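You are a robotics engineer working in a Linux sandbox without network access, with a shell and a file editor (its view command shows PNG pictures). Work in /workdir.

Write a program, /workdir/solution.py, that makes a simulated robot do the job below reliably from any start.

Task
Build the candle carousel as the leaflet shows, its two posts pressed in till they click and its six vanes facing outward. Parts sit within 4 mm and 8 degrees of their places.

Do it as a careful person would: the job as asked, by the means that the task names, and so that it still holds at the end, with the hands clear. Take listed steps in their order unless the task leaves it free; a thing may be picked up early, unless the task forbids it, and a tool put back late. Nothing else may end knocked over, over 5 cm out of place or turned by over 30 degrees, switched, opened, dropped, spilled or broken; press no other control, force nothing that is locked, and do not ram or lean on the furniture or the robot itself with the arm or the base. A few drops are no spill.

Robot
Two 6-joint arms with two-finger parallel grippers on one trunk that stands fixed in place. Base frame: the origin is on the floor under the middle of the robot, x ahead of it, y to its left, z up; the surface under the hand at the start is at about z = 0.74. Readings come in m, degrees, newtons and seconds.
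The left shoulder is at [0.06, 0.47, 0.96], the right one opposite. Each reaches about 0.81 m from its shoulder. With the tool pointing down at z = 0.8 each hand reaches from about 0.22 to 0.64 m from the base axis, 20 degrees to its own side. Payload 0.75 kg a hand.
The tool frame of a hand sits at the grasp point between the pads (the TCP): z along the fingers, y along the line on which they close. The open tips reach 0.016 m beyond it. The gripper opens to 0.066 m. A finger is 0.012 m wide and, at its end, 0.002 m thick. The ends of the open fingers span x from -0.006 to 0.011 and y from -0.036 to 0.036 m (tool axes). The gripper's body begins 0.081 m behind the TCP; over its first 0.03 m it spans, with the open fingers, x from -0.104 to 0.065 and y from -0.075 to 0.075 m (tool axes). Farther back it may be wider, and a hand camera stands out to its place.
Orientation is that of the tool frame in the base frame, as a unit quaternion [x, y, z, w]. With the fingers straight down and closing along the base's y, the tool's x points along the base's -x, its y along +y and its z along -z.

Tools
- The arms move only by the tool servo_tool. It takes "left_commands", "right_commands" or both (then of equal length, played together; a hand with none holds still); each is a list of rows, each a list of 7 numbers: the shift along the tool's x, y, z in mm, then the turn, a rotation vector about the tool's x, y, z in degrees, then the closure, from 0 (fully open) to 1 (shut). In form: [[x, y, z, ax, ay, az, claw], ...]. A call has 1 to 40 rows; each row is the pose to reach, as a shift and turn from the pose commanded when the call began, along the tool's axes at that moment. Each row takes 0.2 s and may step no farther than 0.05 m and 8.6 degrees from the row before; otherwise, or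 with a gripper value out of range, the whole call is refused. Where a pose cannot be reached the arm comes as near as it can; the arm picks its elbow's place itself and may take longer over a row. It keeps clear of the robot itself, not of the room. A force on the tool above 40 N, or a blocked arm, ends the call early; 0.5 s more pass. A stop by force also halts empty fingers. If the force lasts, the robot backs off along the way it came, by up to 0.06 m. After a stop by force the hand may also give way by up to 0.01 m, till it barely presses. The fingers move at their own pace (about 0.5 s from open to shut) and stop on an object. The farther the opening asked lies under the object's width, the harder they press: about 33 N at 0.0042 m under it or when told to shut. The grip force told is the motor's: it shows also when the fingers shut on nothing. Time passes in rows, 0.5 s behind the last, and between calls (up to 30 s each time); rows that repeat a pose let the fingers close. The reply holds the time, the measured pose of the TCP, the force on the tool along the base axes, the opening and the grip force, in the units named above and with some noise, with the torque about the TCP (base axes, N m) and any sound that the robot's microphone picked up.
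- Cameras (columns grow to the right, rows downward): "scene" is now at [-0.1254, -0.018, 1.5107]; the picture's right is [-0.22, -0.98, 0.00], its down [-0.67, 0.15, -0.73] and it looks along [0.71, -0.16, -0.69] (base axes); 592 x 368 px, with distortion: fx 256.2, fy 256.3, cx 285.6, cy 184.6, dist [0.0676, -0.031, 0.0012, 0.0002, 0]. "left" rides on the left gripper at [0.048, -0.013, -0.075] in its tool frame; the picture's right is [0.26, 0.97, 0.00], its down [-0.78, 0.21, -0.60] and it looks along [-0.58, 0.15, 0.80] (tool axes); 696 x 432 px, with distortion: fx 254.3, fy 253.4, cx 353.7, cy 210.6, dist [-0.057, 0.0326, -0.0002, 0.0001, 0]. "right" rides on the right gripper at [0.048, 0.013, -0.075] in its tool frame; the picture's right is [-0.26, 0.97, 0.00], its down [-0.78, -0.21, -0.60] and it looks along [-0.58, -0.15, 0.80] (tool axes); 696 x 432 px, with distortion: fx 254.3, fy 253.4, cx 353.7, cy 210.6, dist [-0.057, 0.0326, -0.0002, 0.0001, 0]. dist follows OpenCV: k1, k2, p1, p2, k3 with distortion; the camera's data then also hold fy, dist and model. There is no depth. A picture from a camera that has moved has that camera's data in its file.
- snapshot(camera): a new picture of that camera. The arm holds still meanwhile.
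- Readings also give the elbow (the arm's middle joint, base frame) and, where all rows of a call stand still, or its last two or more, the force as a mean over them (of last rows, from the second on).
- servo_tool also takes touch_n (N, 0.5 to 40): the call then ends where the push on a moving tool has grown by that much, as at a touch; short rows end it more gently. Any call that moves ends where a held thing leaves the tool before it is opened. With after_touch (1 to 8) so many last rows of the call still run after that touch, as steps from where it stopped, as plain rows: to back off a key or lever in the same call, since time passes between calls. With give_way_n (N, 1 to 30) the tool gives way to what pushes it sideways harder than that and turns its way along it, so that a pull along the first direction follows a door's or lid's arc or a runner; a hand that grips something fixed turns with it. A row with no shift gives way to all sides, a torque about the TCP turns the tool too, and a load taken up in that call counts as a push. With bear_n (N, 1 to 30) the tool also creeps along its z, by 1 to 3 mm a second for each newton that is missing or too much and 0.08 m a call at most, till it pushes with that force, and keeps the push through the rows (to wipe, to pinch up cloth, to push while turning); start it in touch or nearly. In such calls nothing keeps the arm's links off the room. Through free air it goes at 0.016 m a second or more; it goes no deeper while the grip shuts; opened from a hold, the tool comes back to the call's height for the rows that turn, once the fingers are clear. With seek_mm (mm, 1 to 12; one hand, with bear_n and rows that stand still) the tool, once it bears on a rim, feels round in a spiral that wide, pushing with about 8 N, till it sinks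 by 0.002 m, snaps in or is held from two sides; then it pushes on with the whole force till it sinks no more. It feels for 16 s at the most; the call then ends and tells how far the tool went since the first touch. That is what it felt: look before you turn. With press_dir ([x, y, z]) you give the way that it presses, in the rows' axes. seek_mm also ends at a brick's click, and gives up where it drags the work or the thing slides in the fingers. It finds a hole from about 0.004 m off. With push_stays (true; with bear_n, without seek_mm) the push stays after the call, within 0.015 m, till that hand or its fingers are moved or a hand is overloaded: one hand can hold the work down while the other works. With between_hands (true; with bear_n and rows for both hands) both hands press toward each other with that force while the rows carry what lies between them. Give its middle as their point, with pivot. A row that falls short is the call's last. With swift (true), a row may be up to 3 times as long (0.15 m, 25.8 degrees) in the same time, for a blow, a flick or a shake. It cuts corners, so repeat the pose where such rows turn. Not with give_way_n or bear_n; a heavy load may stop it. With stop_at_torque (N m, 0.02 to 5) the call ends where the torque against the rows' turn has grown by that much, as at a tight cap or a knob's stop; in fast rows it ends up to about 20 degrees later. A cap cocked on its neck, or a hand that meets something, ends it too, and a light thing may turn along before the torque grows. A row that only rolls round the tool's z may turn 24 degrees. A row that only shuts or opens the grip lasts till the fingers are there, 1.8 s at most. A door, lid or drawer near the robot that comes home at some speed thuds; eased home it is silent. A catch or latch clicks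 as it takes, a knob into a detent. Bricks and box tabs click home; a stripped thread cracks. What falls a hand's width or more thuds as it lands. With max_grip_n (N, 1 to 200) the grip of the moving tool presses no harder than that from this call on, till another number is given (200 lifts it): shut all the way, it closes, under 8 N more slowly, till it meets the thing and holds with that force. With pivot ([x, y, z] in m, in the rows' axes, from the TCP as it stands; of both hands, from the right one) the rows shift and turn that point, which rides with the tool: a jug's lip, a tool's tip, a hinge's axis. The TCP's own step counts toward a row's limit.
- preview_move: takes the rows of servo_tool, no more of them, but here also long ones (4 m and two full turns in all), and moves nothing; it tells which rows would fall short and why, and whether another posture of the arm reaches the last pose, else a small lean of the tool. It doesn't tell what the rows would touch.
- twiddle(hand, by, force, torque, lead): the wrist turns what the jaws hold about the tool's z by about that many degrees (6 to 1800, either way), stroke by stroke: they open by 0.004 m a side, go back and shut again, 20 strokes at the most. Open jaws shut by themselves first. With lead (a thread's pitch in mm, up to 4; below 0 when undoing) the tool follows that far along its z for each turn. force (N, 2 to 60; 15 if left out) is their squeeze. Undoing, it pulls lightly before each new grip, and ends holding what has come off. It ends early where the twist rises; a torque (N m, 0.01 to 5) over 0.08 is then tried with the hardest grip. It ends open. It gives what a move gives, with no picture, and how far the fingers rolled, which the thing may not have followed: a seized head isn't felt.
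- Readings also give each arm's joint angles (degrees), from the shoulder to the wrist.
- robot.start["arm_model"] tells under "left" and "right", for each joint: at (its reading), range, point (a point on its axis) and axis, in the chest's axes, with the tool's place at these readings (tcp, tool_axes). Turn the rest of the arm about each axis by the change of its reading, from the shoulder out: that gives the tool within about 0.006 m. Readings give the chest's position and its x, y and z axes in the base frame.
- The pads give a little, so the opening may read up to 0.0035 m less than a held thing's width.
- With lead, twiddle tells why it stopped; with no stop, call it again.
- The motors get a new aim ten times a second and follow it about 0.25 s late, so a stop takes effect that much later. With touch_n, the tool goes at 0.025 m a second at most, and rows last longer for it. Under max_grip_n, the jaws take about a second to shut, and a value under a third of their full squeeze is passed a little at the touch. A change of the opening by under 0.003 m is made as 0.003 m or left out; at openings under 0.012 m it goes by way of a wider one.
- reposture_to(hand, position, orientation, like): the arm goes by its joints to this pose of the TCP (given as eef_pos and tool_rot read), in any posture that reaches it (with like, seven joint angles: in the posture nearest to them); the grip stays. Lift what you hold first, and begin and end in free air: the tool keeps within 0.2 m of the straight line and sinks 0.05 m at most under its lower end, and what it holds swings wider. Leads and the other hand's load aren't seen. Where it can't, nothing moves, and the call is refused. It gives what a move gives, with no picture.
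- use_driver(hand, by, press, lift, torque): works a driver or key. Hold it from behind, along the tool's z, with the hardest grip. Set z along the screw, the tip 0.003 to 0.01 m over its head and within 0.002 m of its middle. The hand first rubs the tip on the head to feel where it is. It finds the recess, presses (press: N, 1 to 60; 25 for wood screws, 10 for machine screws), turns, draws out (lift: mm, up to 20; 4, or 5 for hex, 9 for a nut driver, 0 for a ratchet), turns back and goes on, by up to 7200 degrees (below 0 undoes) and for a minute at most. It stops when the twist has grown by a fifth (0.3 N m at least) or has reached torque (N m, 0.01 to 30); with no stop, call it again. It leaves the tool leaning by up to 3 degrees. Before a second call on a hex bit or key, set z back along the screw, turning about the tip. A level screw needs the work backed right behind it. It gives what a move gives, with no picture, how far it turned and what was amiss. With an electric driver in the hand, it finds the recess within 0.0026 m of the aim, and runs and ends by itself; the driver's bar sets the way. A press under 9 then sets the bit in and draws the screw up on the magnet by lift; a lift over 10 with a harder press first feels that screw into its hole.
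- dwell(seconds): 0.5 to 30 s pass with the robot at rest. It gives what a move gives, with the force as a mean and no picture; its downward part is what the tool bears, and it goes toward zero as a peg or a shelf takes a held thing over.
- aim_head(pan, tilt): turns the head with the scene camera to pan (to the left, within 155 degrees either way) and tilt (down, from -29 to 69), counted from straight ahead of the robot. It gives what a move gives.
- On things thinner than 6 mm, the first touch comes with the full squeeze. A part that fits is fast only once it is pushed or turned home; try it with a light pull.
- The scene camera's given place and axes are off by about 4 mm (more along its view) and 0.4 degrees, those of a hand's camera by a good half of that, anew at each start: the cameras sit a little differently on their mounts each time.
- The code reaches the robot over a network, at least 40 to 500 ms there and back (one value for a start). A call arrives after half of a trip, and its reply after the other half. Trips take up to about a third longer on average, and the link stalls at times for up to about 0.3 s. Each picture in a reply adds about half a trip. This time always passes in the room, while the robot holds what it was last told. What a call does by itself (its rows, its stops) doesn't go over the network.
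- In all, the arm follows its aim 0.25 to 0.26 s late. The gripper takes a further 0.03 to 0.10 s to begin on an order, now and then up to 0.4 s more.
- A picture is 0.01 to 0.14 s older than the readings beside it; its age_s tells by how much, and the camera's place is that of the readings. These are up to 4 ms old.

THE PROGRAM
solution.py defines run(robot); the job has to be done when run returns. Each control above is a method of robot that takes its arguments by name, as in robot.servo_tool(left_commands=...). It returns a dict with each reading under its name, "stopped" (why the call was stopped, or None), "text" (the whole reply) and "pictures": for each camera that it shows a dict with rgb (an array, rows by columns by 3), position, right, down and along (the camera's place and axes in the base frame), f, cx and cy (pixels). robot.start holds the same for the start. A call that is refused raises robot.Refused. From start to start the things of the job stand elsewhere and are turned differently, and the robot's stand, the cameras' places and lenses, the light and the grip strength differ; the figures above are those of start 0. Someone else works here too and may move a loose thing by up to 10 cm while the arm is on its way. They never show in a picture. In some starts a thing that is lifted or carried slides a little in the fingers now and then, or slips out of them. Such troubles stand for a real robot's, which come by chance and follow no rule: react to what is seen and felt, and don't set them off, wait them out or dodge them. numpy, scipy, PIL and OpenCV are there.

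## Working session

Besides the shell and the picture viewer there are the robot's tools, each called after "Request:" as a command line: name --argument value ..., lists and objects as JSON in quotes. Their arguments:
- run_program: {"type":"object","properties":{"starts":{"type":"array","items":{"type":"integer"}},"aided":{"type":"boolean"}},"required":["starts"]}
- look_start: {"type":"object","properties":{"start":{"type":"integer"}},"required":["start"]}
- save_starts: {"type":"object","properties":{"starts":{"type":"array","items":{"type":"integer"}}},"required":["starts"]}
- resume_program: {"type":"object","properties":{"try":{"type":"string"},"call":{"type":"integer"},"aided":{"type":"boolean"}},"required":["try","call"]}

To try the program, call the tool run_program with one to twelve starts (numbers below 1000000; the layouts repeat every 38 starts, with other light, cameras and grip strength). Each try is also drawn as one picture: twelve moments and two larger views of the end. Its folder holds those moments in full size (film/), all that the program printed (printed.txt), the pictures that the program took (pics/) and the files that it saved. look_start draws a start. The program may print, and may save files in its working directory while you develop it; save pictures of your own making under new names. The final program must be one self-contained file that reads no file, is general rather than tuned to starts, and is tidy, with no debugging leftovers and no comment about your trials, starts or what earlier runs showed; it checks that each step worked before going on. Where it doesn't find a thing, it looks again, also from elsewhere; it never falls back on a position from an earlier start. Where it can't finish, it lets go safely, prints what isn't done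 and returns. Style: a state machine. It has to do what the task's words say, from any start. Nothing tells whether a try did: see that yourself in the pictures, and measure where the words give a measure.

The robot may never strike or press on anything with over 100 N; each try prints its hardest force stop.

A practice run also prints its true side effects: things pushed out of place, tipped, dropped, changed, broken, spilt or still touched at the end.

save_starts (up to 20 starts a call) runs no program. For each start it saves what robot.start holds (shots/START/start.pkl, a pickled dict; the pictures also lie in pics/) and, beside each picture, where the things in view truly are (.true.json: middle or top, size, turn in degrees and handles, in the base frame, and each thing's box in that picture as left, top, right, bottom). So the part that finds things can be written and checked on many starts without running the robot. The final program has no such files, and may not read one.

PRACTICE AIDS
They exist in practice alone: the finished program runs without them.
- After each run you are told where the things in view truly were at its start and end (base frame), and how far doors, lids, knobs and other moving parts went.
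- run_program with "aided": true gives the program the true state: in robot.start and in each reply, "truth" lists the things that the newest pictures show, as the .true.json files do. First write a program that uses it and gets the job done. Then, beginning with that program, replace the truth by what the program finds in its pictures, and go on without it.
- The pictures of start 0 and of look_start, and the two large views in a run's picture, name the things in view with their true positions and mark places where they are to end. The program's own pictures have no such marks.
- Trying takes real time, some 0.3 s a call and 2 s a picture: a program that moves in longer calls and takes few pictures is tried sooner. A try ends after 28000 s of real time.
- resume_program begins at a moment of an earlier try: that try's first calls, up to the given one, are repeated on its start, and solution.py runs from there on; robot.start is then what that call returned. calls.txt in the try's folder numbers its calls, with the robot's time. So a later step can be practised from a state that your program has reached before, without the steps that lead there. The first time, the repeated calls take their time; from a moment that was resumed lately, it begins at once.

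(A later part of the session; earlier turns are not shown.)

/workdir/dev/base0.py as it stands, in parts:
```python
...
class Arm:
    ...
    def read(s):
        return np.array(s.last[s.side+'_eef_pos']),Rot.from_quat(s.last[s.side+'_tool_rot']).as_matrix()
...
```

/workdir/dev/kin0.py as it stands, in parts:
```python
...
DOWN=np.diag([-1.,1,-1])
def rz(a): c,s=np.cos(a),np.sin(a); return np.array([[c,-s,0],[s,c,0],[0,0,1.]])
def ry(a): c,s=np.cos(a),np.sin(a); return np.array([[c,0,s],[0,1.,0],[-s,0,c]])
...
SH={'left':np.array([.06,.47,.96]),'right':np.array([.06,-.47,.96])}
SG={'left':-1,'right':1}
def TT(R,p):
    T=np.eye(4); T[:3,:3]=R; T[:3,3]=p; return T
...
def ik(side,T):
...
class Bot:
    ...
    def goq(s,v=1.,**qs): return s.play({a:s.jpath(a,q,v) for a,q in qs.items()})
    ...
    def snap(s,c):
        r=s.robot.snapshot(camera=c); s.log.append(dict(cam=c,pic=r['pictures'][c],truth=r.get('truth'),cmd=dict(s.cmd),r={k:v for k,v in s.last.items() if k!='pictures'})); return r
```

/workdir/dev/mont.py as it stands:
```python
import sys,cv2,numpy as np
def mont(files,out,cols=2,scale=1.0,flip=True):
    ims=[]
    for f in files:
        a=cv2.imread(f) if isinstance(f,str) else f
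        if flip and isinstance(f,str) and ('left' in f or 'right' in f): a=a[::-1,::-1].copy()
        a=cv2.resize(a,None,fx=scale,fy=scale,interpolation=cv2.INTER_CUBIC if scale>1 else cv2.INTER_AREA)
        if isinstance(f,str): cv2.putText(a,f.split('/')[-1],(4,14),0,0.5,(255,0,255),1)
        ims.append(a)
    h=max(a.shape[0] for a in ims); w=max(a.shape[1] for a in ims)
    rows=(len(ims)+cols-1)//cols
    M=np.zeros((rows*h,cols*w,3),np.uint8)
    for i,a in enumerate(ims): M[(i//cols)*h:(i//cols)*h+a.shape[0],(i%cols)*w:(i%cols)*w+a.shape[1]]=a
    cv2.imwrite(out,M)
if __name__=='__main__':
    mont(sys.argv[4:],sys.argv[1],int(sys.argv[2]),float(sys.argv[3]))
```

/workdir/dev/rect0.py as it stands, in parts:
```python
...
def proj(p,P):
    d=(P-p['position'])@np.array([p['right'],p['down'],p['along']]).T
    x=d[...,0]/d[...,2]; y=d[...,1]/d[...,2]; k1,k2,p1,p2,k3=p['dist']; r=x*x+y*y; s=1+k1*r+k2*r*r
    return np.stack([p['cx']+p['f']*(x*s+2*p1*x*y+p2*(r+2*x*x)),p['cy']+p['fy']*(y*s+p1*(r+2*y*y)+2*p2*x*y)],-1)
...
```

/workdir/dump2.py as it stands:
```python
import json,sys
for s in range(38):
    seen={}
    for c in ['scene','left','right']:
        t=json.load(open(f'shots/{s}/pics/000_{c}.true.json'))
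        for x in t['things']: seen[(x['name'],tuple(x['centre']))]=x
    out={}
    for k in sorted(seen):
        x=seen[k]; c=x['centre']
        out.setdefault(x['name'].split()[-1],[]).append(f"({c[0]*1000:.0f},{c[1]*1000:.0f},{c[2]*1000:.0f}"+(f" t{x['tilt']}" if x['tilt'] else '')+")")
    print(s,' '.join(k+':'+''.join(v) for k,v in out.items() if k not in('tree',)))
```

View /workdir/pics/m.png

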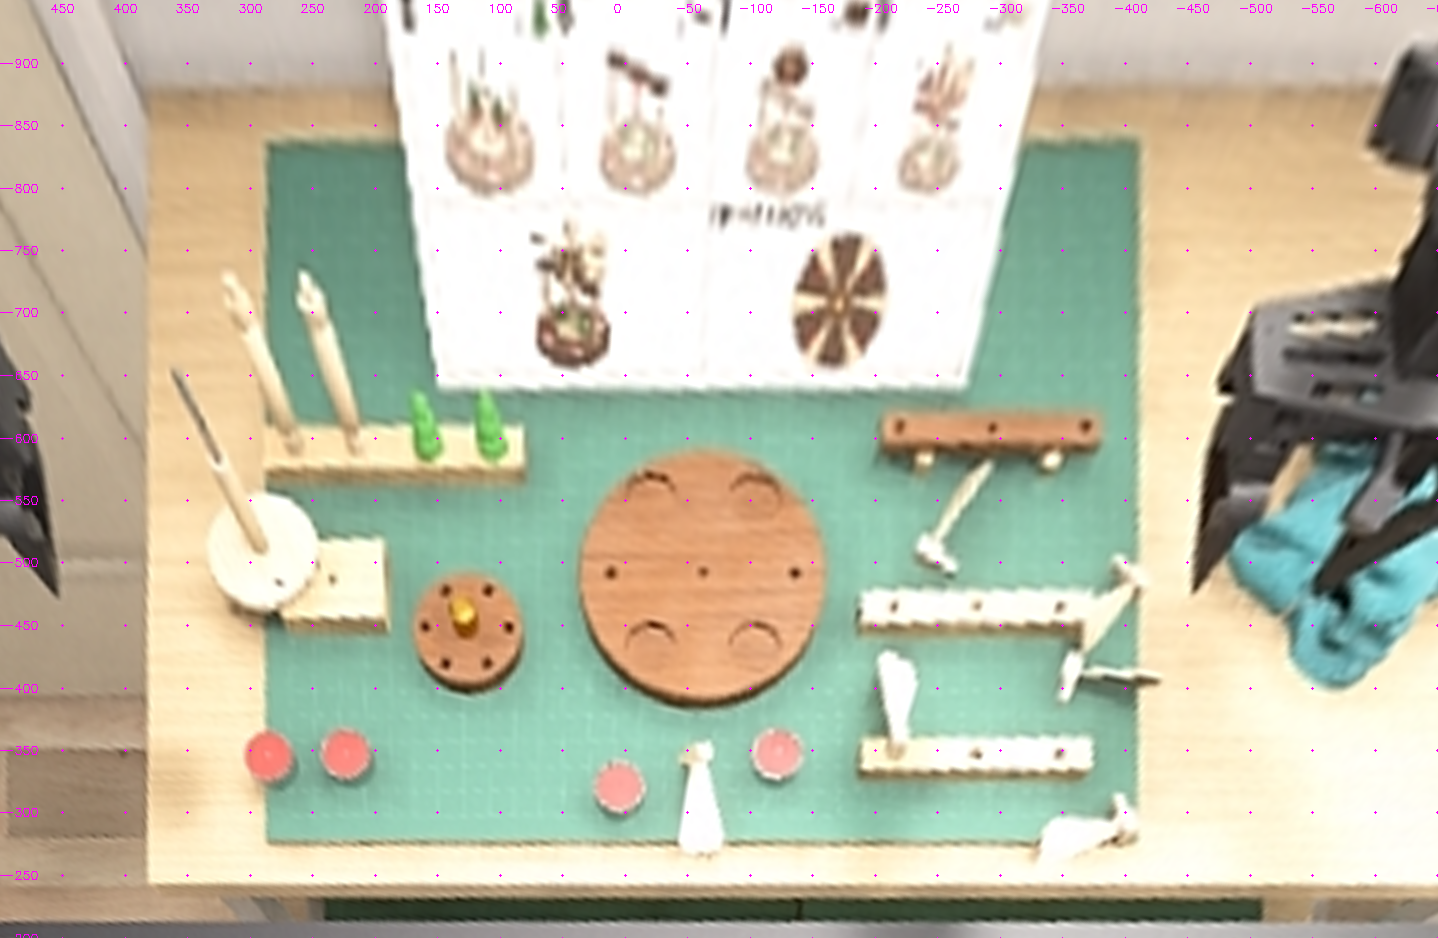

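```bash
cd /workdir
cat dev/kin0.py > solution.py; cat >> solution.py <<'E'
def run(robot):
    B=Bot(robot); rng=np.random.default_rng(int(robot.start['left_eef_pos'][0]*1e4))
    bar=[t for t in robot.start['truth'] if t['name']=='bridge bar'][0]['centre']; yb=bar[1]+0.22
    park={a:ik(a,TT(DOWN,[0.25,-SG[a]*0.42,1.05])) for a in SH}
    B.goq(**park); B.snap('scene')
    for a in SH:
        n=0; prev=None
        while n<26:
            p=np.array([rng.uniform(.33,.56),yb+(rng.uniform(-.1,.33) if a=='left' else rng.uniform(-.35,.1)),rng.uniform(.83,.9)])
            if p[1]-yb>0.1: p[2]+=0.125
            d=p-SH[a]; az=np.arctan2(d[1],d[0])+rng.normal()*.4; t=rng.uniform(-10,55)*D
            roll=rng.choice([0,0,np.pi,rng.uniform(-2,2)]) if t>25*D else rng.uniform(-2,2)
            if t>35*D: p[2]+=0.03
            T=TT(rz(az)@ry(-t)@DOWN@rz(roll),p); U=T.copy(); U[2,3]=max(1.0,p[2]+.03)
            q=ik(a,T); qu=ik(a,U)
            if q is None or qu is None or min(q[2],qu[2])<25*D or min(q[4],qu[4])<20*D or max(q[4],qu[4])>120*D or max(abs(q[5]),abs(qu[5]))>170*D or abs(q[3])>100*D: continue
            B.goq(**{a:qu}); B.goq(**{a:q}); B.snap(a)
            if n%4==0:
                for k in range(2):
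                    B.goq(**{a:q+rng.normal(size=6)*D*[.3,.5,.7,.6,.6,.6]}); B.snap(a)
            B.goq(**{a:qu}); n+=1
        B.goq(**{a:park[a]})
    pickle.dump(B.log,open('log.pkl','wb'))
E
```

```text
(no output)
```

Request:
run_program --starts '[2,4,6]' --aided true

```text
start 2: the program ran to its end; ended at 377 s after 268 calls; force stops 0; side effects: none; picture: runs/007_start2/film.png
truly, at the start (base frame, m): red tealight middle [0.316, 0.1, 0.757], turned 141.0 degrees; red tealight middle [0.302, 0.312, 0.757], turned 93.0 degrees; red tealight middle [0.363, 0.353, 0.757], turned -139.0 degrees; red tealight middle [0.584, 0.408, 0.753], turned -7.0 degrees; carousel rotor middle [0.475, 0.332, 0.829], turned -90.0 degrees; little tree middle [0.58, 0.257, 0.784], turned -90.0 degrees; little tree middle [0.58, 0.207, 0.784], turned -90.0 degrees; bridge bar middle [0.59, -0.183, 0.765], turned -90.0 degrees; vane hub middle [0.495, 0.217, 0.768], turned -90.0 degrees; carousel vane middle [0.333, -0.315, 0.753], turned -2.0 degrees; carousel vane middle [0.385, -0.153, 0.761], turned 99.0 degrees; carousel vane middle [0.323, 0.009, 0.761], turned -67.0 degrees; carousel vane middle [0.486, -0.108, 0.767], turned 0.0 degrees; carousel vane middle [0.51, -0.186, 0.761], turned 100.0 degrees; carousel vane middle [0.529, -0.332, 0.749], turned -18.0 degrees; carousel post middle [0.58, 0.362, 0.817], turned -90.0 degrees
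truly, at the end (base frame, m): red tealight middle [0.316, 0.1, 0.757], turned 141.0 degrees; red tealight middle [0.302, 0.312, 0.757], turned 93.0 degrees; red tealight middle [0.363, 0.353, 0.757], turned -139.0 degrees; red tealight middle [0.584, 0.408, 0.753], turned -7.0 degrees; carousel rotor middle [0.475, 0.332, 0.829], turned -90.0 degrees; little tree middle [0.58, 0.257, 0.784], turned -90.0 degrees; little tree middle [0.58, 0.207, 0.784], turned -90.0 degrees; bridge bar middle [0.59, -0.183, 0.765], turned -90.0 degrees; vane hub middle [0.495, 0.217, 0.768], turned -90.0 degrees; carousel vane middle [0.333, -0.315, 0.753], turned -2.0 degrees; carousel vane middle [0.385, -0.153, 0.761], turned 99.0 degrees; carousel vane middle [0.323, 0.009, 0.761], turned -67.0 degrees; carousel vane middle [0.486, -0.108, 0.767], turned 0.0 degrees; carousel vane middle [0.51, -0.186, 0.761], turned 100.0 degrees; carousel vane middle [0.529, -0.332, 0.749], turned -18.0 degrees; carousel post middle [0.58, 0.362, 0.817], turned -90.0 degrees

start 4: the program ran to its end; ended at 399 s after 268 calls; force stops 0; side effects: none; picture: runs/007_start4/film.png
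truly, at the start (base frame, m): red tealight middle [0.34, 0.046, 0.757], turned 22.0 degrees; red tealight middle [0.336, 0.184, 0.757], turned -126.0 degrees; red tealight middle [0.33, 0.252, 0.757], turned 12.0 degrees; red tealight middle [0.443, 0.31, 0.752], turned 6.0 degrees; carousel rotor middle [0.475, 0.232, 0.829], turned -90.0 degrees; little tree middle [0.58, 0.157, 0.784], turned -90.0 degrees; little tree middle [0.58, 0.107, 0.784], turned -90.0 degrees; bridge bar middle [0.59, -0.283, 0.765], turned -90.0 degrees; vane hub middle [0.495, 0.117, 0.768], turned -90.0 degrees; carousel vane middle [0.398, -0.273, 0.761], turned -160.0 degrees; carousel vane middle [0.334, -0.338, 0.76], turned -156.0 degrees; carousel vane middle [0.485, -0.401, 0.754], turned -141.0 degrees; carousel vane middle [0.486, -0.208, 0.767], turned 0.0 degrees; carousel vane middle [0.486, -0.273, 0.767], turned 0.0 degrees; carousel vane middle [0.321, -0.08, 0.761], turned 14.0 degrees; carousel post middle [0.58, 0.262, 0.817], turned -90.0 degrees
truly, at the end (base frame, m): red tealight middle [0.34, 0.046, 0.757], turned 22.0 degrees; red tealight middle [0.336, 0.184, 0.757], turned -126.0 degrees; red tealight middle [0.33, 0.252, 0.757], turned 12.0 degrees; red tealight middle [0.443, 0.31, 0.752], turned 6.0 degrees; carousel rotor middle [0.475, 0.232, 0.829], turned -90.0 degrees; little tree middle [0.58, 0.157, 0.784], turned -90.0 degrees; little tree middle [0.58, 0.107, 0.784], turned -90.0 degrees; bridge bar middle [0.59, -0.283, 0.765], turned -90.0 degrees; vane hub middle [0.495, 0.117, 0.768], turned -90.0 degrees; carousel vane middle [0.398, -0.273, 0.761], turned -160.0 degrees; carousel vane middle [0.334, -0.338, 0.76], turned -156.0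 degrees; carousel vane middle [0.485, -0.401, 0.754], turned -141.0 degrees; carousel vane middle [0.486, -0.208, 0.767], turned 0.0 degrees; carousel vane middle [0.486, -0.273, 0.767], turned 0.0 degrees; carousel vane middle [0.321, -0.08, 0.761], turned 14.0 degrees; carousel post middle [0.58, 0.262, 0.817], turned -90.0 degrees

start 6: the program ran to its end; ended at 396 s after 268 calls; force stops 0; side effects: none; picture: runs/007_start6/film.png
truly, at the start (base frame, m): red tealight middle [0.343, -0.048, 0.757], turned 66.0 degrees; red tealight middle [0.344, 0.065, 0.757], turned -174.0 degrees; red tealight middle [0.337, 0.271, 0.757], turned 79.0 degrees; red tealight middle [0.316, 0.214, 0.757], turned 176.0 degrees; carousel rotor middle [0.475, 0.232, 0.829], turned -90.0 degrees; little tree middle [0.58, 0.157, 0.784], turned -90.0 degrees; little tree middle [0.58, 0.107, 0.784], turned -90.0 degrees; bridge bar middle [0.59, -0.283, 0.765], turned -90.0 degrees; vane hub middle [0.489, 0.128, 0.768], turned -1.0 degrees; carousel vane middle [0.371, -0.208, 0.767], turned 0.0 degrees; carousel vane middle [0.334, -0.278, 0.76], turned 166.0 degrees; carousel vane middle [0.371, -0.338, 0.767], turned 0.0 degrees; carousel vane middle [0.531, -0.22, 0.761], turned -119.0 degrees; carousel vane middle [0.377, -0.453, 0.754], turned -149.0 degrees; carousel vane middle [0.525, -0.346, 0.761], turned -70.0 degrees; carousel post middle [0.58, 0.262, 0.817], turned -90.0 degrees
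truly, at the end (base frame, m): red tealight middle [0.343, -0.048, 0.757], turned 66.0 degrees; red tealight middle [0.344, 0.065, 0.757], turned -174.0 degrees; red tealight middle [0.337, 0.271, 0.757], turned 79.0 degrees; red tealight middle [0.316, 0.214, 0.757], turned 176.0 degrees; carousel rotor middle [0.475, 0.232, 0.829], turned -90.0 degrees; little tree middle [0.58, 0.157, 0.784], turned -90.0 degrees; little tree middle [0.58, 0.107, 0.784], turned -90.0 degrees; bridge bar middle [0.59, -0.283, 0.765], turned -90.0 degrees; vane hub middle [0.489, 0.128, 0.768], turned -1.0 degrees; carousel vane middle [0.371, -0.208, 0.767], turned 0.0 degrees; carousel vane middle [0.334, -0.278, 0.76], turned 166.0 degrees; carousel vane middle [0.371, -0.338, 0.767], turned 0.0 degrees; carousel vane middle [0.531, -0.22, 0.761], turned -119.0 degrees; carousel vane middle [0.377, -0.453, 0.754], turned -149.0 degrees; carousel vane middle [0.525, -0.346, 0.761], turned -70.0 degrees; carousel post middle [0.58, 0.262, 0.817], turned -90.0 degrees
```

```bash
cd /workdir; ls -la --time-style=full-iso runs/007*/log.pkl
```

```text
-rw-r--r-- 1 agent agent 73895850 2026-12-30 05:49:09.641673409 +0000 runs/007_start2/log.pkl
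-rw-r--r-- 1 agent agent 73894978 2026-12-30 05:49:26.225672664 +0000 runs/007_start4/log.pkl
-rw-r--r-- 1 agent agent 73896653 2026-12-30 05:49:18.085673030 +0000 runs/007_start6/log.pkl
```

```bash
mkdir -p /workdir/src; cd /workdir; cat > src/a_geom.py <<'E'
import itertools

import cv2
import numpy as np
from scipy.spatial import ConvexHull
from scipy.spatial.transform import Rotation

# ----------------------------------------------------------------------------- poses

MM = 0.001
DEG = np.pi / 180
X, Y, Z = np.eye(3)
DOWN = np.diag([-1.0, 1.0, -1.0])


def turn(axis, angle=1.0):
    return Rotation.from_rotvec(np.multiply.outer(angle, axis)).as_matrix()


def turn_of(R):
    return Rotation.from_matrix(R).as_rotvec()


def pose(R=np.eye(3), p=(0, 0, 0)):
    R, p = np.asarray(R, float), np.asarray(p, float)
    T = np.zeros(np.broadcast_shapes(R.shape[:-2], p.shape[:-1]) + (4, 4))
    T[..., :3, :3], T[..., :3, 3], T[..., 3, 3] = R, p, 1
    return T


def inv(T):
    R = np.swapaxes(T[..., :3, :3], -1, -2)
    return pose(R, -(R @ T[..., :3, 3:])[..., 0])


def apply(T, P):
    """Carries a point, or rows of points, by one pose or a stack of them."""
    P = np.asarray(P, float)
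    if P.ndim == 1:
        return T[..., :3, :3] @ P + T[..., :3, 3]
    return P @ np.swapaxes(T[..., :3, :3], -1, -2) + T[..., None, :3, 3]


def shifted(T, d):
    return pose(T[..., :3, :3], T[..., :3, 3] + d)


def nudged(T, d):
    """Shifts a pose by d[:3] and turns it by d[3:] about its own origin, in outer axes."""
    return pose(turn(d[..., 3:]) @ T[..., :3, :3], T[..., :3, 3] + d[..., :3])


def gap(T, T0):
    """The nudge that leads from T0 to T."""
    turned = turn_of(T[..., :3, :3] @ np.swapaxes(T0[..., :3, :3], -1, -2))
    return np.concatenate([T[..., :3, 3] - T0[..., :3, 3], turned], -1)


def about(point, R):
    return pose(R, point - R @ point)


def norm(v):
    return np.linalg.norm(v, axis=-1)


def unit(v):
    return v / np.maximum(norm(v), 1e-12)[..., None]


def angle(a, b):
    return np.arccos(np.clip(np.sum(unit(a) * unit(b), -1), -1, 1))


def aligning(a, b):
    """The least turn that lays direction a on direction b."""
    return turn(unit(np.cross(a, b)) * angle(a, b))


def skew(v):
    return np.array([[0, -v[2], v[1]], [v[2], 0, -v[0]], [-v[1], v[0], 0]])


E
cat > src/b_shape.py <<'E'
# ----------------------------------------------------------------------------- shapes

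class Shape:
    """A rigid thing made of convex solids, with the edges that a camera sees. Built in mm."""

    def __init__(self, step):
        self.step = step
        self.solids, self.corners, self.skin = [], [], []
        self.edges = np.zeros((0, 13))  # point, tangent, the two faces' normals, weight
        self.limbs = np.zeros((0, 7))   # axis x and y, radius, height, normal (r, z), side

    def _solid(self, corners):
        corners = np.asarray(corners, float) * MM
        planes = ConvexHull(corners).equations
        planes = planes[np.unique(planes.round(5), axis=0, return_index=True)[1]]
        middle = (corners.min(0) + corners.max(0)) / 2
        self.solids.append((planes, middle, norm(corners - middle).max()))
        self.corners.append(corners)

    def _edge(self, P, tangent, n1, n2, weight=1.0):
        rows = [np.broadcast_to(v, P.shape) for v in (P * MM, unit(tangent), n1, n2)]
        self.edges = np.vstack([self.edges, np.c_[(*rows, np.full(len(P), weight))]])

    def _count(self, length, least=1, step=None):
        return max(least, int(length / (step or self.step) + 0.43))

    def line(self, a, b, n1=Z, n2=-Z, weight=1.0, least=1):
        a, b = np.array(a, float), np.array(b, float)
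        n = self._count(norm(b - a), least)
        self._edge(a + np.outer((np.arange(n) + 0.5) / n, b - a), b - a, n1, n2, weight)

    def ring(self, r, z, at=(0, 0), n1=(0, 1), n2=(0, 1), weight=1.0):
        n = self._count(2 * np.pi * r, 12)
        out = turn(Z, (np.arange(n) + 0.5) * 2 * np.pi / n)[:, :, 0]
        self._edge(out * r + [*at, z], np.cross(Z, out), out * n1[0] + Z * n1[1], out * n2[0] + Z * n2[1], weight)

    def square(self, side, z, at, spin=0.0):
        P = np.array([[1, 1, 0], [-1, 1, 0], [-1, -1, 0], [1, -1, 0]]) * side / 2 @ turn(Z, spin).T + [*at, z]
        for a, b in zip(P, np.roll(P, -1, 0)):
            self.line(a, b, Z, Z, least=2)

    def prism(self, outline, z0, z1, R=np.eye(3), p=(0, 0, 0), hidden=(), weight=1.0):
        """A convex, anticlockwise outline drawn out from z0 to z1, then turned and shifted."""
        lo, hi = (np.c_[outline, np.full(len(outline), z)] @ R.T + p for z in (z0, z1))
        up, ahead = R[:, 2], np.roll(lo, -1, 0) - lo
        sides = unit(np.cross(ahead, up))
        self._solid(np.vstack([lo, hi]))
        for i, side in enumerate(sides):
            self.skin.append((lo[i], lo[i] + ahead[i], hi[i], hi[i] + ahead[i]))
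            for face, normal in ((lo, -up), (hi, up)):
                self.skin.append((face[i], face[i] + ahead[i], face.mean(0), face.mean(0)))
                if i not in hidden and not (face is hi and "top" in hidden):
                    self.line(face[i], face[i] + ahead[i], side, normal, weight)
            if side @ sides[i - 1] < 0.5 and i not in hidden and (i - 1) % len(lo) not in hidden:
                self.line(lo[i], hi[i], side, sides[i - 1], weight)

    def box(self, x0, x1, y0, y1, z0, z1, **more):
        self.prism([(x0, y0), (x1, y0), (x1, y1), (x0, y1)], z0, z1, **more)

    def lathe(self, profile, at=(0, 0), weight=1.0):
        """A turned body from its (radius, height) profile, listed from the bottom up."""
        profile = np.array(profile, float)
        steps = np.diff(profile, axis=0)
        normals = unit(np.c_[steps[:, 1], -steps[:, 0]])
        out = turn(Z, np.arange(16) * np.pi / 8)[:, :, 0]
        for i, (a, b) in enumerate(zip(profile, profile[1:])):
            lo, hi = (out * r + [*at, z] for r, z in (a, b))
            self.skin += list(zip(lo, np.roll(lo, 1, 0), hi, np.roll(hi, 1, 0)))
            if b[1] > a[1] + 0.01:
                self._solid(np.vstack([lo, hi]))
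                n = self._count(norm(b - a))
                for k, side in itertools.product(range(n), (-1, 1)):
                    point = np.r_[at, a + (b - a) * (k + 0.5) / n] * MM
                    self.limbs = np.vstack([self.limbs, np.r_[point, normals[i], side]])
            if i and normals[i - 1] @ normals[i] < 0.9 and steps[i - 1] @ normals[i] > 0:
                self.ring(a[0], a[1], at, normals[i - 1], normals[i], weight)

    def done(self):
        self.corners = np.vstack(self.corners)
        self.middle = (self.corners.min(0) + self.corners.max(0)) / 2
        self.radius = norm(self.corners - self.middle).max()
        return self

    def outline(self, eye):
        """Edge points that face an eye: places, tangents, weights and outward normals (nil on creases)."""
        P, tangent, n1, n2 = (self.edges[:, i:i + 3] for i in (0, 3, 6, 9))
        sight = unit(eye - P)
        f1, f2 = np.sum(n1 * sight, 1), np.sum(n2 * sight, 1)
        rim = np.minimum(f1, f2) < 0
        crease = np.where(np.sum(n1 * n2, 1) > 0.99, 1.0, 0.4) * (np.minimum(f1, f2) > 0.15)
        weight = self.edges[:, 12] * np.where(rim, np.maximum(f1, f2) > 0, crease)
        out = (n1 + n2) * rim[:, None]
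        if len(self.limbs):
            ax, ay, r, z, nr, nz, side = self.limbs.T
            cos = (r - nz * (eye[2] - z) / nr) / np.maximum(np.hypot(eye[0] - ax, eye[1] - ay), 1e-6)
            phi = np.arctan2(eye[1] - ay, eye[0] - ax) + side * np.arccos(np.clip(cos, -1, 1))
            c, s = np.cos(phi), np.sin(phi)
            P = np.vstack([P, np.c_[ax + r * c, ay + r * s, z]])
            tangent = np.vstack([tangent, np.c_[-nz * c, -nz * s, nr]])
            out = np.vstack([out, np.c_[nr * c, nr * s, nz]])
            weight = np.r_[weight, np.abs(cos) < 0.95]
        return P, tangent, weight, out

    def hides(self, P, eye, grow=-0.3 * MM):
        """Which points this shape hides from the eye (both in its own frame)."""
        hidden = np.zeros(len(P), bool)
        ray = P - eye
        length2 = np.maximum(np.sum(ray * ray, 1), 1e-12)
        for planes, middle, radius in self.solids:
            t = np.clip(ray @ (middle - eye) / length2, 0, 1)
            near = np.flatnonzero(~hidden & (norm(eye - middle + ray * t[:, None]) < radius + max(grow, 0)))
            if len(near):
                at_point = P[near] @ planes[:, :3].T + planes[:, 3] - grow
                at_eye = planes[:, :3] @ eye + planes[:, 3] - grow
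                t = at_point / np.where(at_point == at_eye, 1e-12, at_point - at_eye)
                enter = np.where(at_point > 0, np.where(at_eye > 0, 2, t), 0).max(1)
                leave = np.where((at_point <= 0) & (at_eye > 0), t, 1).min(1)
                hidden[near] = enter < leave
        return hidden


E
cat > dev/models0.py <<'E'
G=dict(base_r=100,base_h=14,rec_r=20.5,rec_x=58,rec_y=42,ph_y=74,ph_r=4.3,ch_r=3.3,
 mat_x0=-210,mat_x1=350,mat_y0=-350,mat_y1=350,mat_t=9,
 rk1_x=-145,rk2_x=-30,rk_w=13,rk_y0=-302,rk_y1=-118,rk_h=14,rk_s=7.5,rk_hy=-210,rk_dy=65,
 pr_x0=80,pr_x1=110,pr_y0=142,pr_y1=352,pr_h=14,
 st_x0=-42,st_x1=22,st_y0=253,st_y1=337,st_h=14,st_r=3.3,st_hx=-10,st_hy=295,
 bl_x0=88,bl_x1=122,bl_y=50,bl_w=5,bl_h=12,
 lf_x=152,lf_y=210,lf_tilt=25,lf_len=300,lf_z=2,
 br_l=85,br_w=12,br_h=9,br_r=4.3,br_c=3.3,br_y=74,
 tl_r=19,tl_h=15,tl_r0=19,
 po_pr=4,po_p=10,po_r=8,po_c0=20,po_m=6.5,po_c1=103,po_s=119,po_t=129,po_tr=4,
 tr_pr=2.5,tr_p=9,tr_r=12,
 ro_pr=2.5,ro_p=20,ro_r=43,ro_t=26,ro_cr=6.5,ro_c=100,ro_sr=2.5,ro_h=160,ro_hr=3,ro_hy=27,
 hu_r=43,hu_h=14,hu_hr=33,hu_s=7.5,hu_kr=9,hu_k=32,hu_tr=6,hu_t=38,
 va_p=3.3,va_ph=14,va_bx=6,va_by=6,va_h=32,va_z=24,va_pitch=35,va_t=1.25,va_w0=5,va_w1=19,va_x1=60,va_x2=68,va_w2=12,va_x3=65.5,va_w3=17.5)
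def kit(g):
    s=Shape(5); s.lathe([(0,0),(g['base_r'],0),(g['base_r'],g['base_h']),(0,g['base_h'])])
    for a in (-1,1):
        s.ring(g['ph_r'],g['base_h'],(0,a*g['ph_y']))
        for b in (-1,1): s.ring(g['rec_r'],g['base_h'],(a*g['rec_x'],b*g['rec_y']))
    s.ring(g['ch_r'],g['base_h'])
    for x in (g['rk1_x'],g['rk2_x']):
        s.box(x-g['rk_w'],x+g['rk_w'],g['rk_y0'],g['rk_y1'],0,g['rk_h'])
        for k in (-1,0,1): s.square(g['rk_s'],g['rk_h'],(x,g['rk_hy']+k*g['rk_dy']))
    s.box(g['pr_x0'],g['pr_x1'],g['pr_y0'],g['pr_y1'],0,g['pr_h'])
    s.box(g['st_x0'],g['st_x1'],g['st_y0'],g['st_y1'],0,g['st_h']); s.ring(g['st_r'],g['st_h'],(g['st_hx'],g['st_hy']))
    for a in (-1,1): s.box(g['bl_x0'],g['bl_x1'],-220+a*g['bl_y']-g['bl_w'],-220+a*g['bl_y']+g['bl_w'],0,g['bl_h'])
    s.step=10
    s.box(g['mat_x0'],g['mat_x1'],g['mat_y0'],g['mat_y1'],-g['mat_t'],0)
    s.box(0,3,-g['lf_y'],g['lf_y'],0,g['lf_len'],R=turn(Y,g['lf_tilt']*DEG),p=(g['lf_x'],0,g['lf_z']))
    return s.done()
def bridge(g):
    s=Shape(4); s.box(-g['br_w'],g['br_w'],-g['br_l'],g['br_l'],0,g['br_h'])
    s.ring(g['br_c'],g['br_h'])
    for a in (-1,1): s.ring(g['br_r'],g['br_h'],(0,a*g['br_y']))
    return s.done()
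def tealight(g):
    s=Shape(3); s.lathe([(0,0),(g['tl_r0'],0),(g['tl_r'],g['tl_h']),(0,g['tl_h'])]); return s.done()
def post(g):
    s=Shape(3); s.lathe([(0,0),(g['po_pr'],0),(g['po_pr'],g['po_p']),(g['po_r'],g['po_p']),(g['po_r'],g['po_c0']),(g['po_m'],g['po_c0']),(g['po_m'],g['po_c1']),(g['po_r'],g['po_c1']),(g['po_r'],g['po_s']),(g['po_tr'],g['po_s']),(g['po_tr'],g['po_t']),(0,g['po_t'])]); return s.done()
def tree(g):
    s=Shape(2.5); s.lathe([(0,0),(g['tr_pr'],0),(g['tr_pr'],g['tr_p']),(g['tr_r'],g['tr_p']),(1,52),(0,52)]); return s.done()
def rotor(g):
    s=Shape(4); s.lathe([(0,0),(g['ro_pr'],0),(g['ro_pr'],g['ro_p']),(g['ro_r'],g['ro_p']),(g['ro_r'],g['ro_t']),(g['ro_cr'],g['ro_t']),(g['ro_cr'],g['ro_c']),(g['ro_sr'],g['ro_c']),(g['ro_sr'],g['ro_h']),(0,g['ro_h'])])
    for a in (-1,1): s.ring(g['ro_hr'],g['ro_t'],(0,a*g['ro_hy']))
    return s.done()
def hub(g):
    s=Shape(3.5); s.lathe([(0,0),(g['hu_r'],0),(g['hu_r'],g['hu_h']),(g['hu_kr'],g['hu_h']),(g['hu_kr'],g['hu_k']),(g['hu_tr'],g['hu_t']),(0,g['hu_t'])])
    for k in range(6): s.square(g['hu_s'],g['hu_h'],g['hu_hr']*turn(Z,k*60*DEG)[:2,0],k*60*DEG)
    return s.done()
def vane(g):
    s=Shape(2.5); p=g['va_p']; s.box(-p,p,-p,p,0,g['va_ph'],hidden=('top',)); s.box(-g['va_bx'],g['va_bx'],-g['va_by'],g['va_by'],g['va_ph'],g['va_h'])
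    half=[(g['va_bx'],g['va_w0']),(g['va_x1'],g['va_w1']),(g['va_x3'],g['va_w3']),(g['va_x2'],g['va_w2'])]
    s.prism([(x,-w) for x,w in half]+half[::-1],-g['va_t'],g['va_t'],turn(X,g['va_pitch']*DEG),(0,0,g['va_z']),hidden=(7,))
    return s.done()
MK=dict(kit=kit,bridge=bridge,tealight=tealight,post=post,tree=tree,rotor=rotor,hub=hub,vane=vane)
E
cat > src/d_view.py <<'E'
# ----------------------------------------------------------------------------- pictures

BINS = 8


class Frame:
    """A pose that a fit may change, held to `prior` by the 6 x 6 matrix `hold`; None fixes it."""

    def __init__(self, T, hold=None):
        self.T, self.prior, self.hold = T.copy(), T.copy(), hold


class Body(Frame):
    def __init__(self, shape, T, hold=None):
        super().__init__(T, hold)
        self.shape = shape


def holding(shift, spin, R=np.eye(3)):
    """The hold for a pose known to `shift` mm and `spin` degrees (each one number, or three along R)."""
    spread = np.r_[np.ones(3) * shift * MM, np.ones(3) * spin * DEG]
    return np.kron(np.eye(2), R.T) / spread[:, None]


def camera_pose(picture):
    axes = np.array([picture["right"], picture["down"], picture["along"]]).T
    return pose(Rotation.from_matrix(axes).as_matrix(), picture["position"])


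class View(Frame):
    """A picture freed of its distortion, with the camera's pose and the strength of its edges."""

    def __init__(self, picture, T=None, hold=None):
        super().__init__(camera_pose(picture) if T is None else T, hold)
        self.f = np.array([picture["f"], picture.get("fy", picture["f"])])
        self.c = np.array([picture["cx"], picture["cy"]])
        K = np.array([[self.f[0], 0, self.c[0]], [0, self.f[1], self.c[1]], [0, 0, 1]])
        self.size = np.array(picture["rgb"].shape[1::-1])
        u, v = cv2.initUndistortRectifyMap(K, np.array(picture.get("dist", np.zeros(5)), float), None, K,
                                           tuple(self.size), cv2.CV_32FC1)
        self.rgb = cv2.remap(np.ascontiguousarray(picture["rgb"]), u, v, cv2.INTER_CUBIC, None, cv2.BORDER_REPLICATE)
        self.free = (u > 2) & (v > 2) & (u < self.size[0] - 3) & (v < self.size[1] - 3)
        self.soft = cv2.GaussianBlur(np.sqrt(self.rgb.astype(np.float32) + 10), (0, 0), 0.8)
        self._strength = {}

    def project(self, P, T=None):
        """Pixels and depths of points, for this camera's pose or others."""
        Q = apply(inv(self.T if T is None else T), P)
        return Q[..., :2] / np.maximum(Q[..., 2:], 1e-3) * self.f + self.c, Q[..., 2]

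    def rays(self, uv):
        xy = (np.asarray(uv, float) - self.c) / self.f
        return unit(np.concatenate([xy, np.ones_like(xy[..., :1])], -1)) @ self.T[:3, :3].T

    def on_level(self, uv, z):
        ray = self.rays(uv)
        return self.T[:3, 3] + ray * ((z - self.T[2, 3]) / np.minimum(ray[..., 2], -1e-3))[..., None]

    def at(self, layer, uv, outside=0):
        u, v = np.rint(uv[..., 0]).astype(int), np.rint(uv[..., 1]).astype(int)
        inside = (u >= 0) & (v >= 0) & (u < self.size[0]) & (v < self.size[1])
        return np.where(inside, layer[v * inside, u * inside], outside)

    def strength(self, slack):
        """For each of BINS directions, how sure an edge across it lies within `slack` pixels."""
        if slack not in self._strength:
            if slack == 0:
                gx, gy = (cv2.Sobel(self.soft, cv2.CV_32F, *d, scale=1 / 8) for d in ((1, 0), (0, 1)))
                xx, yy, xy = (cv2.GaussianBlur((a * b).mean(2), (0, 0), 0.7) for a, b in ((gx, gx), (gy, gy), (gx, gy)))
                size = np.sqrt(np.hypot(xx - yy, 2 * xy))
                floor = 0.03 + 2.5 * np.median(size[self.free])
                sure = size ** 2 / (size ** 2 + floor ** 2) * size / (cv2.dilate(size, np.ones((5, 5))) + 1e-6)
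                twice = np.arctan2(2 * xy, xx - yy)
                layers = [sure * np.maximum(np.cos(twice - 2 * np.pi * k / BINS), 0) ** 2 for k in range(BINS)]
            else:
                disc = cv2.getStructuringElement(cv2.MORPH_ELLIPSE, (2 * slack + 1,) * 2)
                layers = [cv2.GaussianBlur(cv2.dilate(layer, disc), (0, 0), 0.6 * slack) for layer in self.strength(0)]
            self._strength[slack] = np.array(layers, np.float32)
        return self._strength[slack]

    def response(self, uv, normal, slack, unseen):
        """Edge strength at pixels across the given normals; `unseen` where the picture shows nothing."""
        u, v = np.rint(uv[..., 0]).astype(int), np.rint(uv[..., 1]).astype(int)
        inside = (u >= 0) & (v >= 0) & (u < self.size[0]) & (v < self.size[1])
        u, v = u * inside, v * inside
        k = np.rint(np.arctan2(normal[..., 1], normal[..., 0]) * BINS / np.pi).astype(int) % BINS
        return np.where(inside & self.free[v, u], self.strength(slack)[k, v, u], unseen)

    def normals(self, P, tangent, T=None):
        uv, depth = self.project(P, T)
        along = self.project(P + tangent * 1e-4, T)[0] - uv
        return uv, unit(along[..., ::-1] * [1, -1]), depth, norm(along) * depth / (1e-4 * self.f[0])

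    def edges_of(self, body, others=()):
        """The body's edge points that show here: their numbers, places, tangents and weights."""
        P, tangent, weight, _ = body.shape.outline(apply(inv(body.T), self.T[:3, 3]))
        P, tangent = apply(body.T, P), tangent @ body.T[:3, :3].T
        uv, _, depth, spread = self.normals(P, tangent)
        keep = np.flatnonzero((weight > 0) & (depth > 0.02) & (spread > 0.25) & self.at(self.free, uv, False))
        for other in [body] + [o for o in others if o is not body]:
            back = inv(other.T)
            keep = keep[~other.shape.hides(apply(back, P[keep]), apply(back, self.T[:3, 3]))]
        return keep, P[keep], tangent[keep], weight[keep]

    def find_edges(self, uv, normal, reach):
        """For each pixel, how far along its normal the likeliest edge lies, and how sure that is."""
        n = int(reach) + 2
        steps = np.arange(-n, n + 1, dtype=float)
        line = uv[:, None] + normal[:, None] * steps[:, None]
        side = (normal[:, ::-1] * [1, -1])[:, None]
        profile = sum(cv2.remap(self.soft, (line + k * side).astype(np.float32), None, cv2.INTER_LINEAR, None,
                                cv2.BORDER_REPLICATE) for k in (-1.5, 0, 1.5)) / 3
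        slope = np.sqrt(np.mean((profile[:, 2:] - profile[:, :-2]) ** 2, 2)) / 2
        before, size, after = slope[:, :-2], slope[:, 1:-1], slope[:, 2:]
        place = steps[2:-2] + np.clip(0.5 * (after - before) / np.maximum(2 * size - before - after, 1e-6), -1, 1)
        sure = size ** 2 / (size ** 2 + 0.1 ** 2) * (size >= before) * (size > after)
        sure = sure * self.at(self.free, line[:, 2:-2], False)
        best = np.argmax(sure * size ** 0.3 * np.exp(-0.5 * (place / (0.6 * reach)) ** 2), 1)
        rows = np.arange(len(uv))
        return place[rows, best], sure[rows, best]

    def pull(self, P, normal):
        """How many pixels along its normal each point moves per metre of shift."""
        Q = apply(inv(self.T), P)
        g = normal * self.f / Q[:, 2:]
        return np.c_[g, -np.sum(g * Q[:, :2], 1) / Q[:, 2]] @ self.T[:3, :3].T


def fit(views, bodies, others=(), reaches=(6, 4, 3, 2, 2), noise=2.0):
    """Moves the free views and bodies till the bodies' edges lie on the pictures' edges."""
    free = [frame for frame in (*views, *bodies) if frame.hold is not None]
    slot = {id(frame): slice(6 * i, 6 * i + 6) for i, frame in enumerate(free)}
    for reach in reaches:
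        matches = []
        for view, body in itertools.product(views, bodies):
            if view.hold is not None or body.hold is not None:
                _, P, tangent, weight = view.edges_of(body, (*bodies, *others))
                if len(P):
                    uv, normal = view.normals(P, tangent)[:2]
                    offset, sure = view.find_edges(uv, normal, reach)
                    matches.append((view, body, apply(inv(body.T), P), normal, np.sum(uv * normal, 1) + offset,
                                    weight * sure))
        for _ in range(3):
            H, g = np.zeros((6 * len(free),) * 2), np.zeros(6 * len(free))
            for frame in free:
                s = slot[id(frame)]
                H[s, s] = frame.hold.T @ frame.hold
                g[s] = H[s, s] @ gap(frame.prior, frame.T)
            for view, body, local, normal, goal, weight in matches:
                P = apply(body.T, local)
                miss = goal - np.sum(view.project(P)[0] * normal, 1)
                w = weight / (1 + (miss / (0.3 * reach)) ** 2) / noise ** 2
                pull = view.pull(P, normal)
                parts = [(slot[id(frame)], sign * np.c_[pull, np.cross(P - frame.T[:3, 3], pull)])
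                         for frame, sign in ((view, -1), (body, 1)) if frame.hold is not None]
                for s, J in parts:
                    g[s] += J.T @ (w * miss)
                    for s2, J2 in parts:
                        H[s, s2] += (J.T * w) @ J2
            step = np.linalg.solve(H, g)
            for frame in free:
                frame.T = nudged(frame.T, step[slot[id(frame)]])
    spread = np.linalg.inv(H)
    for frame in free:
        frame.spread = spread[slot[id(frame)], slot[id(frame)]]


def agreement(views, body, others=(), within=1.2):
    """The share of a body's visible edge points that lie on edges of the pictures, and their number."""
    hits = count = 0.0
    for view in views:
        _, P, tangent, weight = view.edges_of(body, others)
        if len(P):
            offset, sure = view.find_edges(*view.normals(P, tangent)[:2], 2)
            hits += np.sum(weight * sure * (np.abs(offset) < within))
            count += weight.sum()
    return hits / max(count, 1), count


E
cat > dev/lib.py <<'E'
import sys,pickle,json,time,os
sys.path.insert(0,'/workdir/dev')
for f in ['a_geom','b_shape','d_view']: exec(compile(open(f'/workdir/src/{f}.py').read(),f,'exec'))
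exec(open('/workdir/dev/models0.py').read())
if os.path.exists('/workdir/dev/G.json'): G.update(json.load(open('/workdir/dev/G.json')))
from mont import mont
np.set_printoptions(precision=2,suppress=True,linewidth=200)
def dark_mask(v):
    rgb=cv2.GaussianBlur(v.rgb,(0,0),1.2).astype(int); mx=rgb.max(2); mn=rgb.min(2)
    d=((mx<95)&(mx-mn<10+mx*.15)).astype(np.uint8); d=cv2.morphologyEx(d,cv2.MORPH_OPEN,np.ones((5,5)))
    n,lab,st,_=cv2.connectedComponentsWithStats(d); m=np.isin(lab,[i for i in range(1,n) if st[i,4]>3000])
    return cv2.dilate(m.astype(np.uint8),np.ones((9,9)))>0
def overlay(v,bodies,others=(),s=2,crop=None,flip=True):
    im=cv2.resize(v.rgb[...,::-1],None,fx=s,fy=s,interpolation=cv2.INTER_CUBIC)
    for b in bodies:
        _,P,t,w=v.edges_of(b,(*bodies,*others))
        for (u,vv),ww in zip((v.project(P)[0]+.5)*s-.5,w): cv2.circle(im,(int(u*16),int(vv*16)),16 if s>1.5 else 10,(255,0,255) if ww>.5 else (255,100,0),-1,cv2.LINE_AA,4)
    if crop is not None:
        c,r=crop; c=np.clip(np.array(c),r,v.size-r); im=im[int((c[1]-r)*s):int((c[1]+r)*s),int((c[0]-r)*s):int((c[0]+r)*s)]
    return im[::-1,::-1].copy() if flip else im
def coarse_cam(v,bodies,rng=6.):
    E=[]
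    f=v.free; v.free=np.ones_like(f)
    for b in bodies: E.append(v.edges_of(b,bodies)[1:])
    v.free=f
    P,t,w=(np.concatenate(x) for x in zip(*E))
    for slack,span,st in [(4,rng,1.),(2,1.,.5)]:
        g=np.arange(-span,span+.01,st); d=np.array([(0,0,0,a,b,c) for a in g for b in g for c in g[abs(g)<=4][::2 if slack>2 else 1]])*DEG
        d[:,3:]=d[:,3:]@v.T[:3,:3].T
        Ts=nudged(v.T,d); uv=v.project(P,Ts)[0]; n=v.normals(P,t)[1]
        sc=(v.response(uv,n,slack,.25)*w).sum(1); v.T=Ts[np.argmax(sc)]
E
cat > dev/g1.py <<'E'
exec(open('dev/lib.py').read())
out=[]
for st,yb in [(2,.037),(4,-.063),(6,-.063)]:
    log=[l for l in pickle.load(open(f'runs/007_start{st}/log.pkl','rb')) if 'pic' in l]
    S={k:f(G) for k,f in MK.items()}
    K=pose(p=(.485,yb,.749)); B=[Body(S['kit'],K),Body(S['bridge'],shifted(K,[.105,-.22,.012]))]
    for i,l in enumerate(log[1:]):
        v=View(l['pic'],hold=holding(6,4)); v.free&=~dark_mask(v); T0=v.T.copy()
        coarse_cam(v,B); fit([v],B,reaches=(10,8,6,4,3,3))
        a=agreement([v],B[0],B,2)
        if st==2 and i%4==0: print(i,l['cam'],np.array(a),gap(v.T,T0)/([MM]*3+[DEG]*3))
        out.append(dict(l,st=st,K=K,T=v.T,a=a))
pickle.dump(out,open('dev/views.pkl','wb'))
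ims=[]
for i in (3,20,45,70):
    l=out[i]; K=l['K']; ims.append(overlay(View(l['pic'],l['T']),[Body(S['kit'],K),Body(S['bridge'],shifted(K,[.105,-.22,.012]))],s=1.3))
mont(ims,'pics/m.png',2)
E
time python3 dev/g1.py
```

```text
0 left [  0.74 277.  ] [ 0.23 -1.96 -0.22  1.29  0.82 -1.13]
4 left [  0.7 425.8] [ 3.   -5.5   1.32  2.43 -0.29 -1.48]
8 left [  0.61 329.  ] [ 5.   -3.73  1.62  1.88  0.53 -1.12]
12 left [  0.66 747.6 ] [ 5.27  1.33  1.37  1.45  0.74 -1.79]
16 left [  0.66 488.4 ] [ 7.23 -1.82  6.67  2.31  2.21 -1.25]
20 left [  0.67 693.8 ] [ 2.43  6.12 -1.31  0.48  0.25 -1.58]
24 left [  0.84 192.2 ] [-5.85 -9.36  2.74  1.84  0.32 -1.17]
28 left [  0.68 593.8 ] [10.88  2.81 -0.92  1.4   1.51 -1.65]
32 left [  0.8 615.4] [ 7.59  1.58  3.69  2.23  0.37 -1.56]
36 left [  0.6 361.6] [ 4.68 -9.    2.86  2.4   1.5  -1.03]
40 right [  0.69 593.8 ] [ 2.44 -4.08 -3.44 -0.75  0.37  2.34]
44 right [  0.65 714.2 ] [-3.83  2.61 -2.27 -2.69 -1.87  1.47]
48 right [  0.63 538.8 ] [-1.03 -2.06 -5.84 -2.23 -0.93  2.06]
52 right [  0.64 685.  ] [-2.11  1.6  -1.42 -2.51 -1.8   1.78]
56 right [  0.67 427.6 ] [-2.86 -1.93 -3.34 -2.16 -1.04  2.08]
60 right [  0.63 647.2 ] [ 1.63 -2.29 -0.67 -2.3  -0.93  2.96]
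64 right [  0.69 606.  ] [ 0.21 -4.4  -4.4  -2.   -1.07  1.18]
68 right [  0.69 242.6 ] [-2.3   3.66 -0.36 -3.02 -0.7   1.17]
72 right [  0.64 137.6 ] [ 1.22 13.86 -4.01 -4.74 -0.13  0.61]
76 right [  0.68 243.4 ] [-4.61  4.43  3.63 -3.72 -0.53  1.37]
real	1m1.020s
user	1m0.812s
sys	0m1.929s
```

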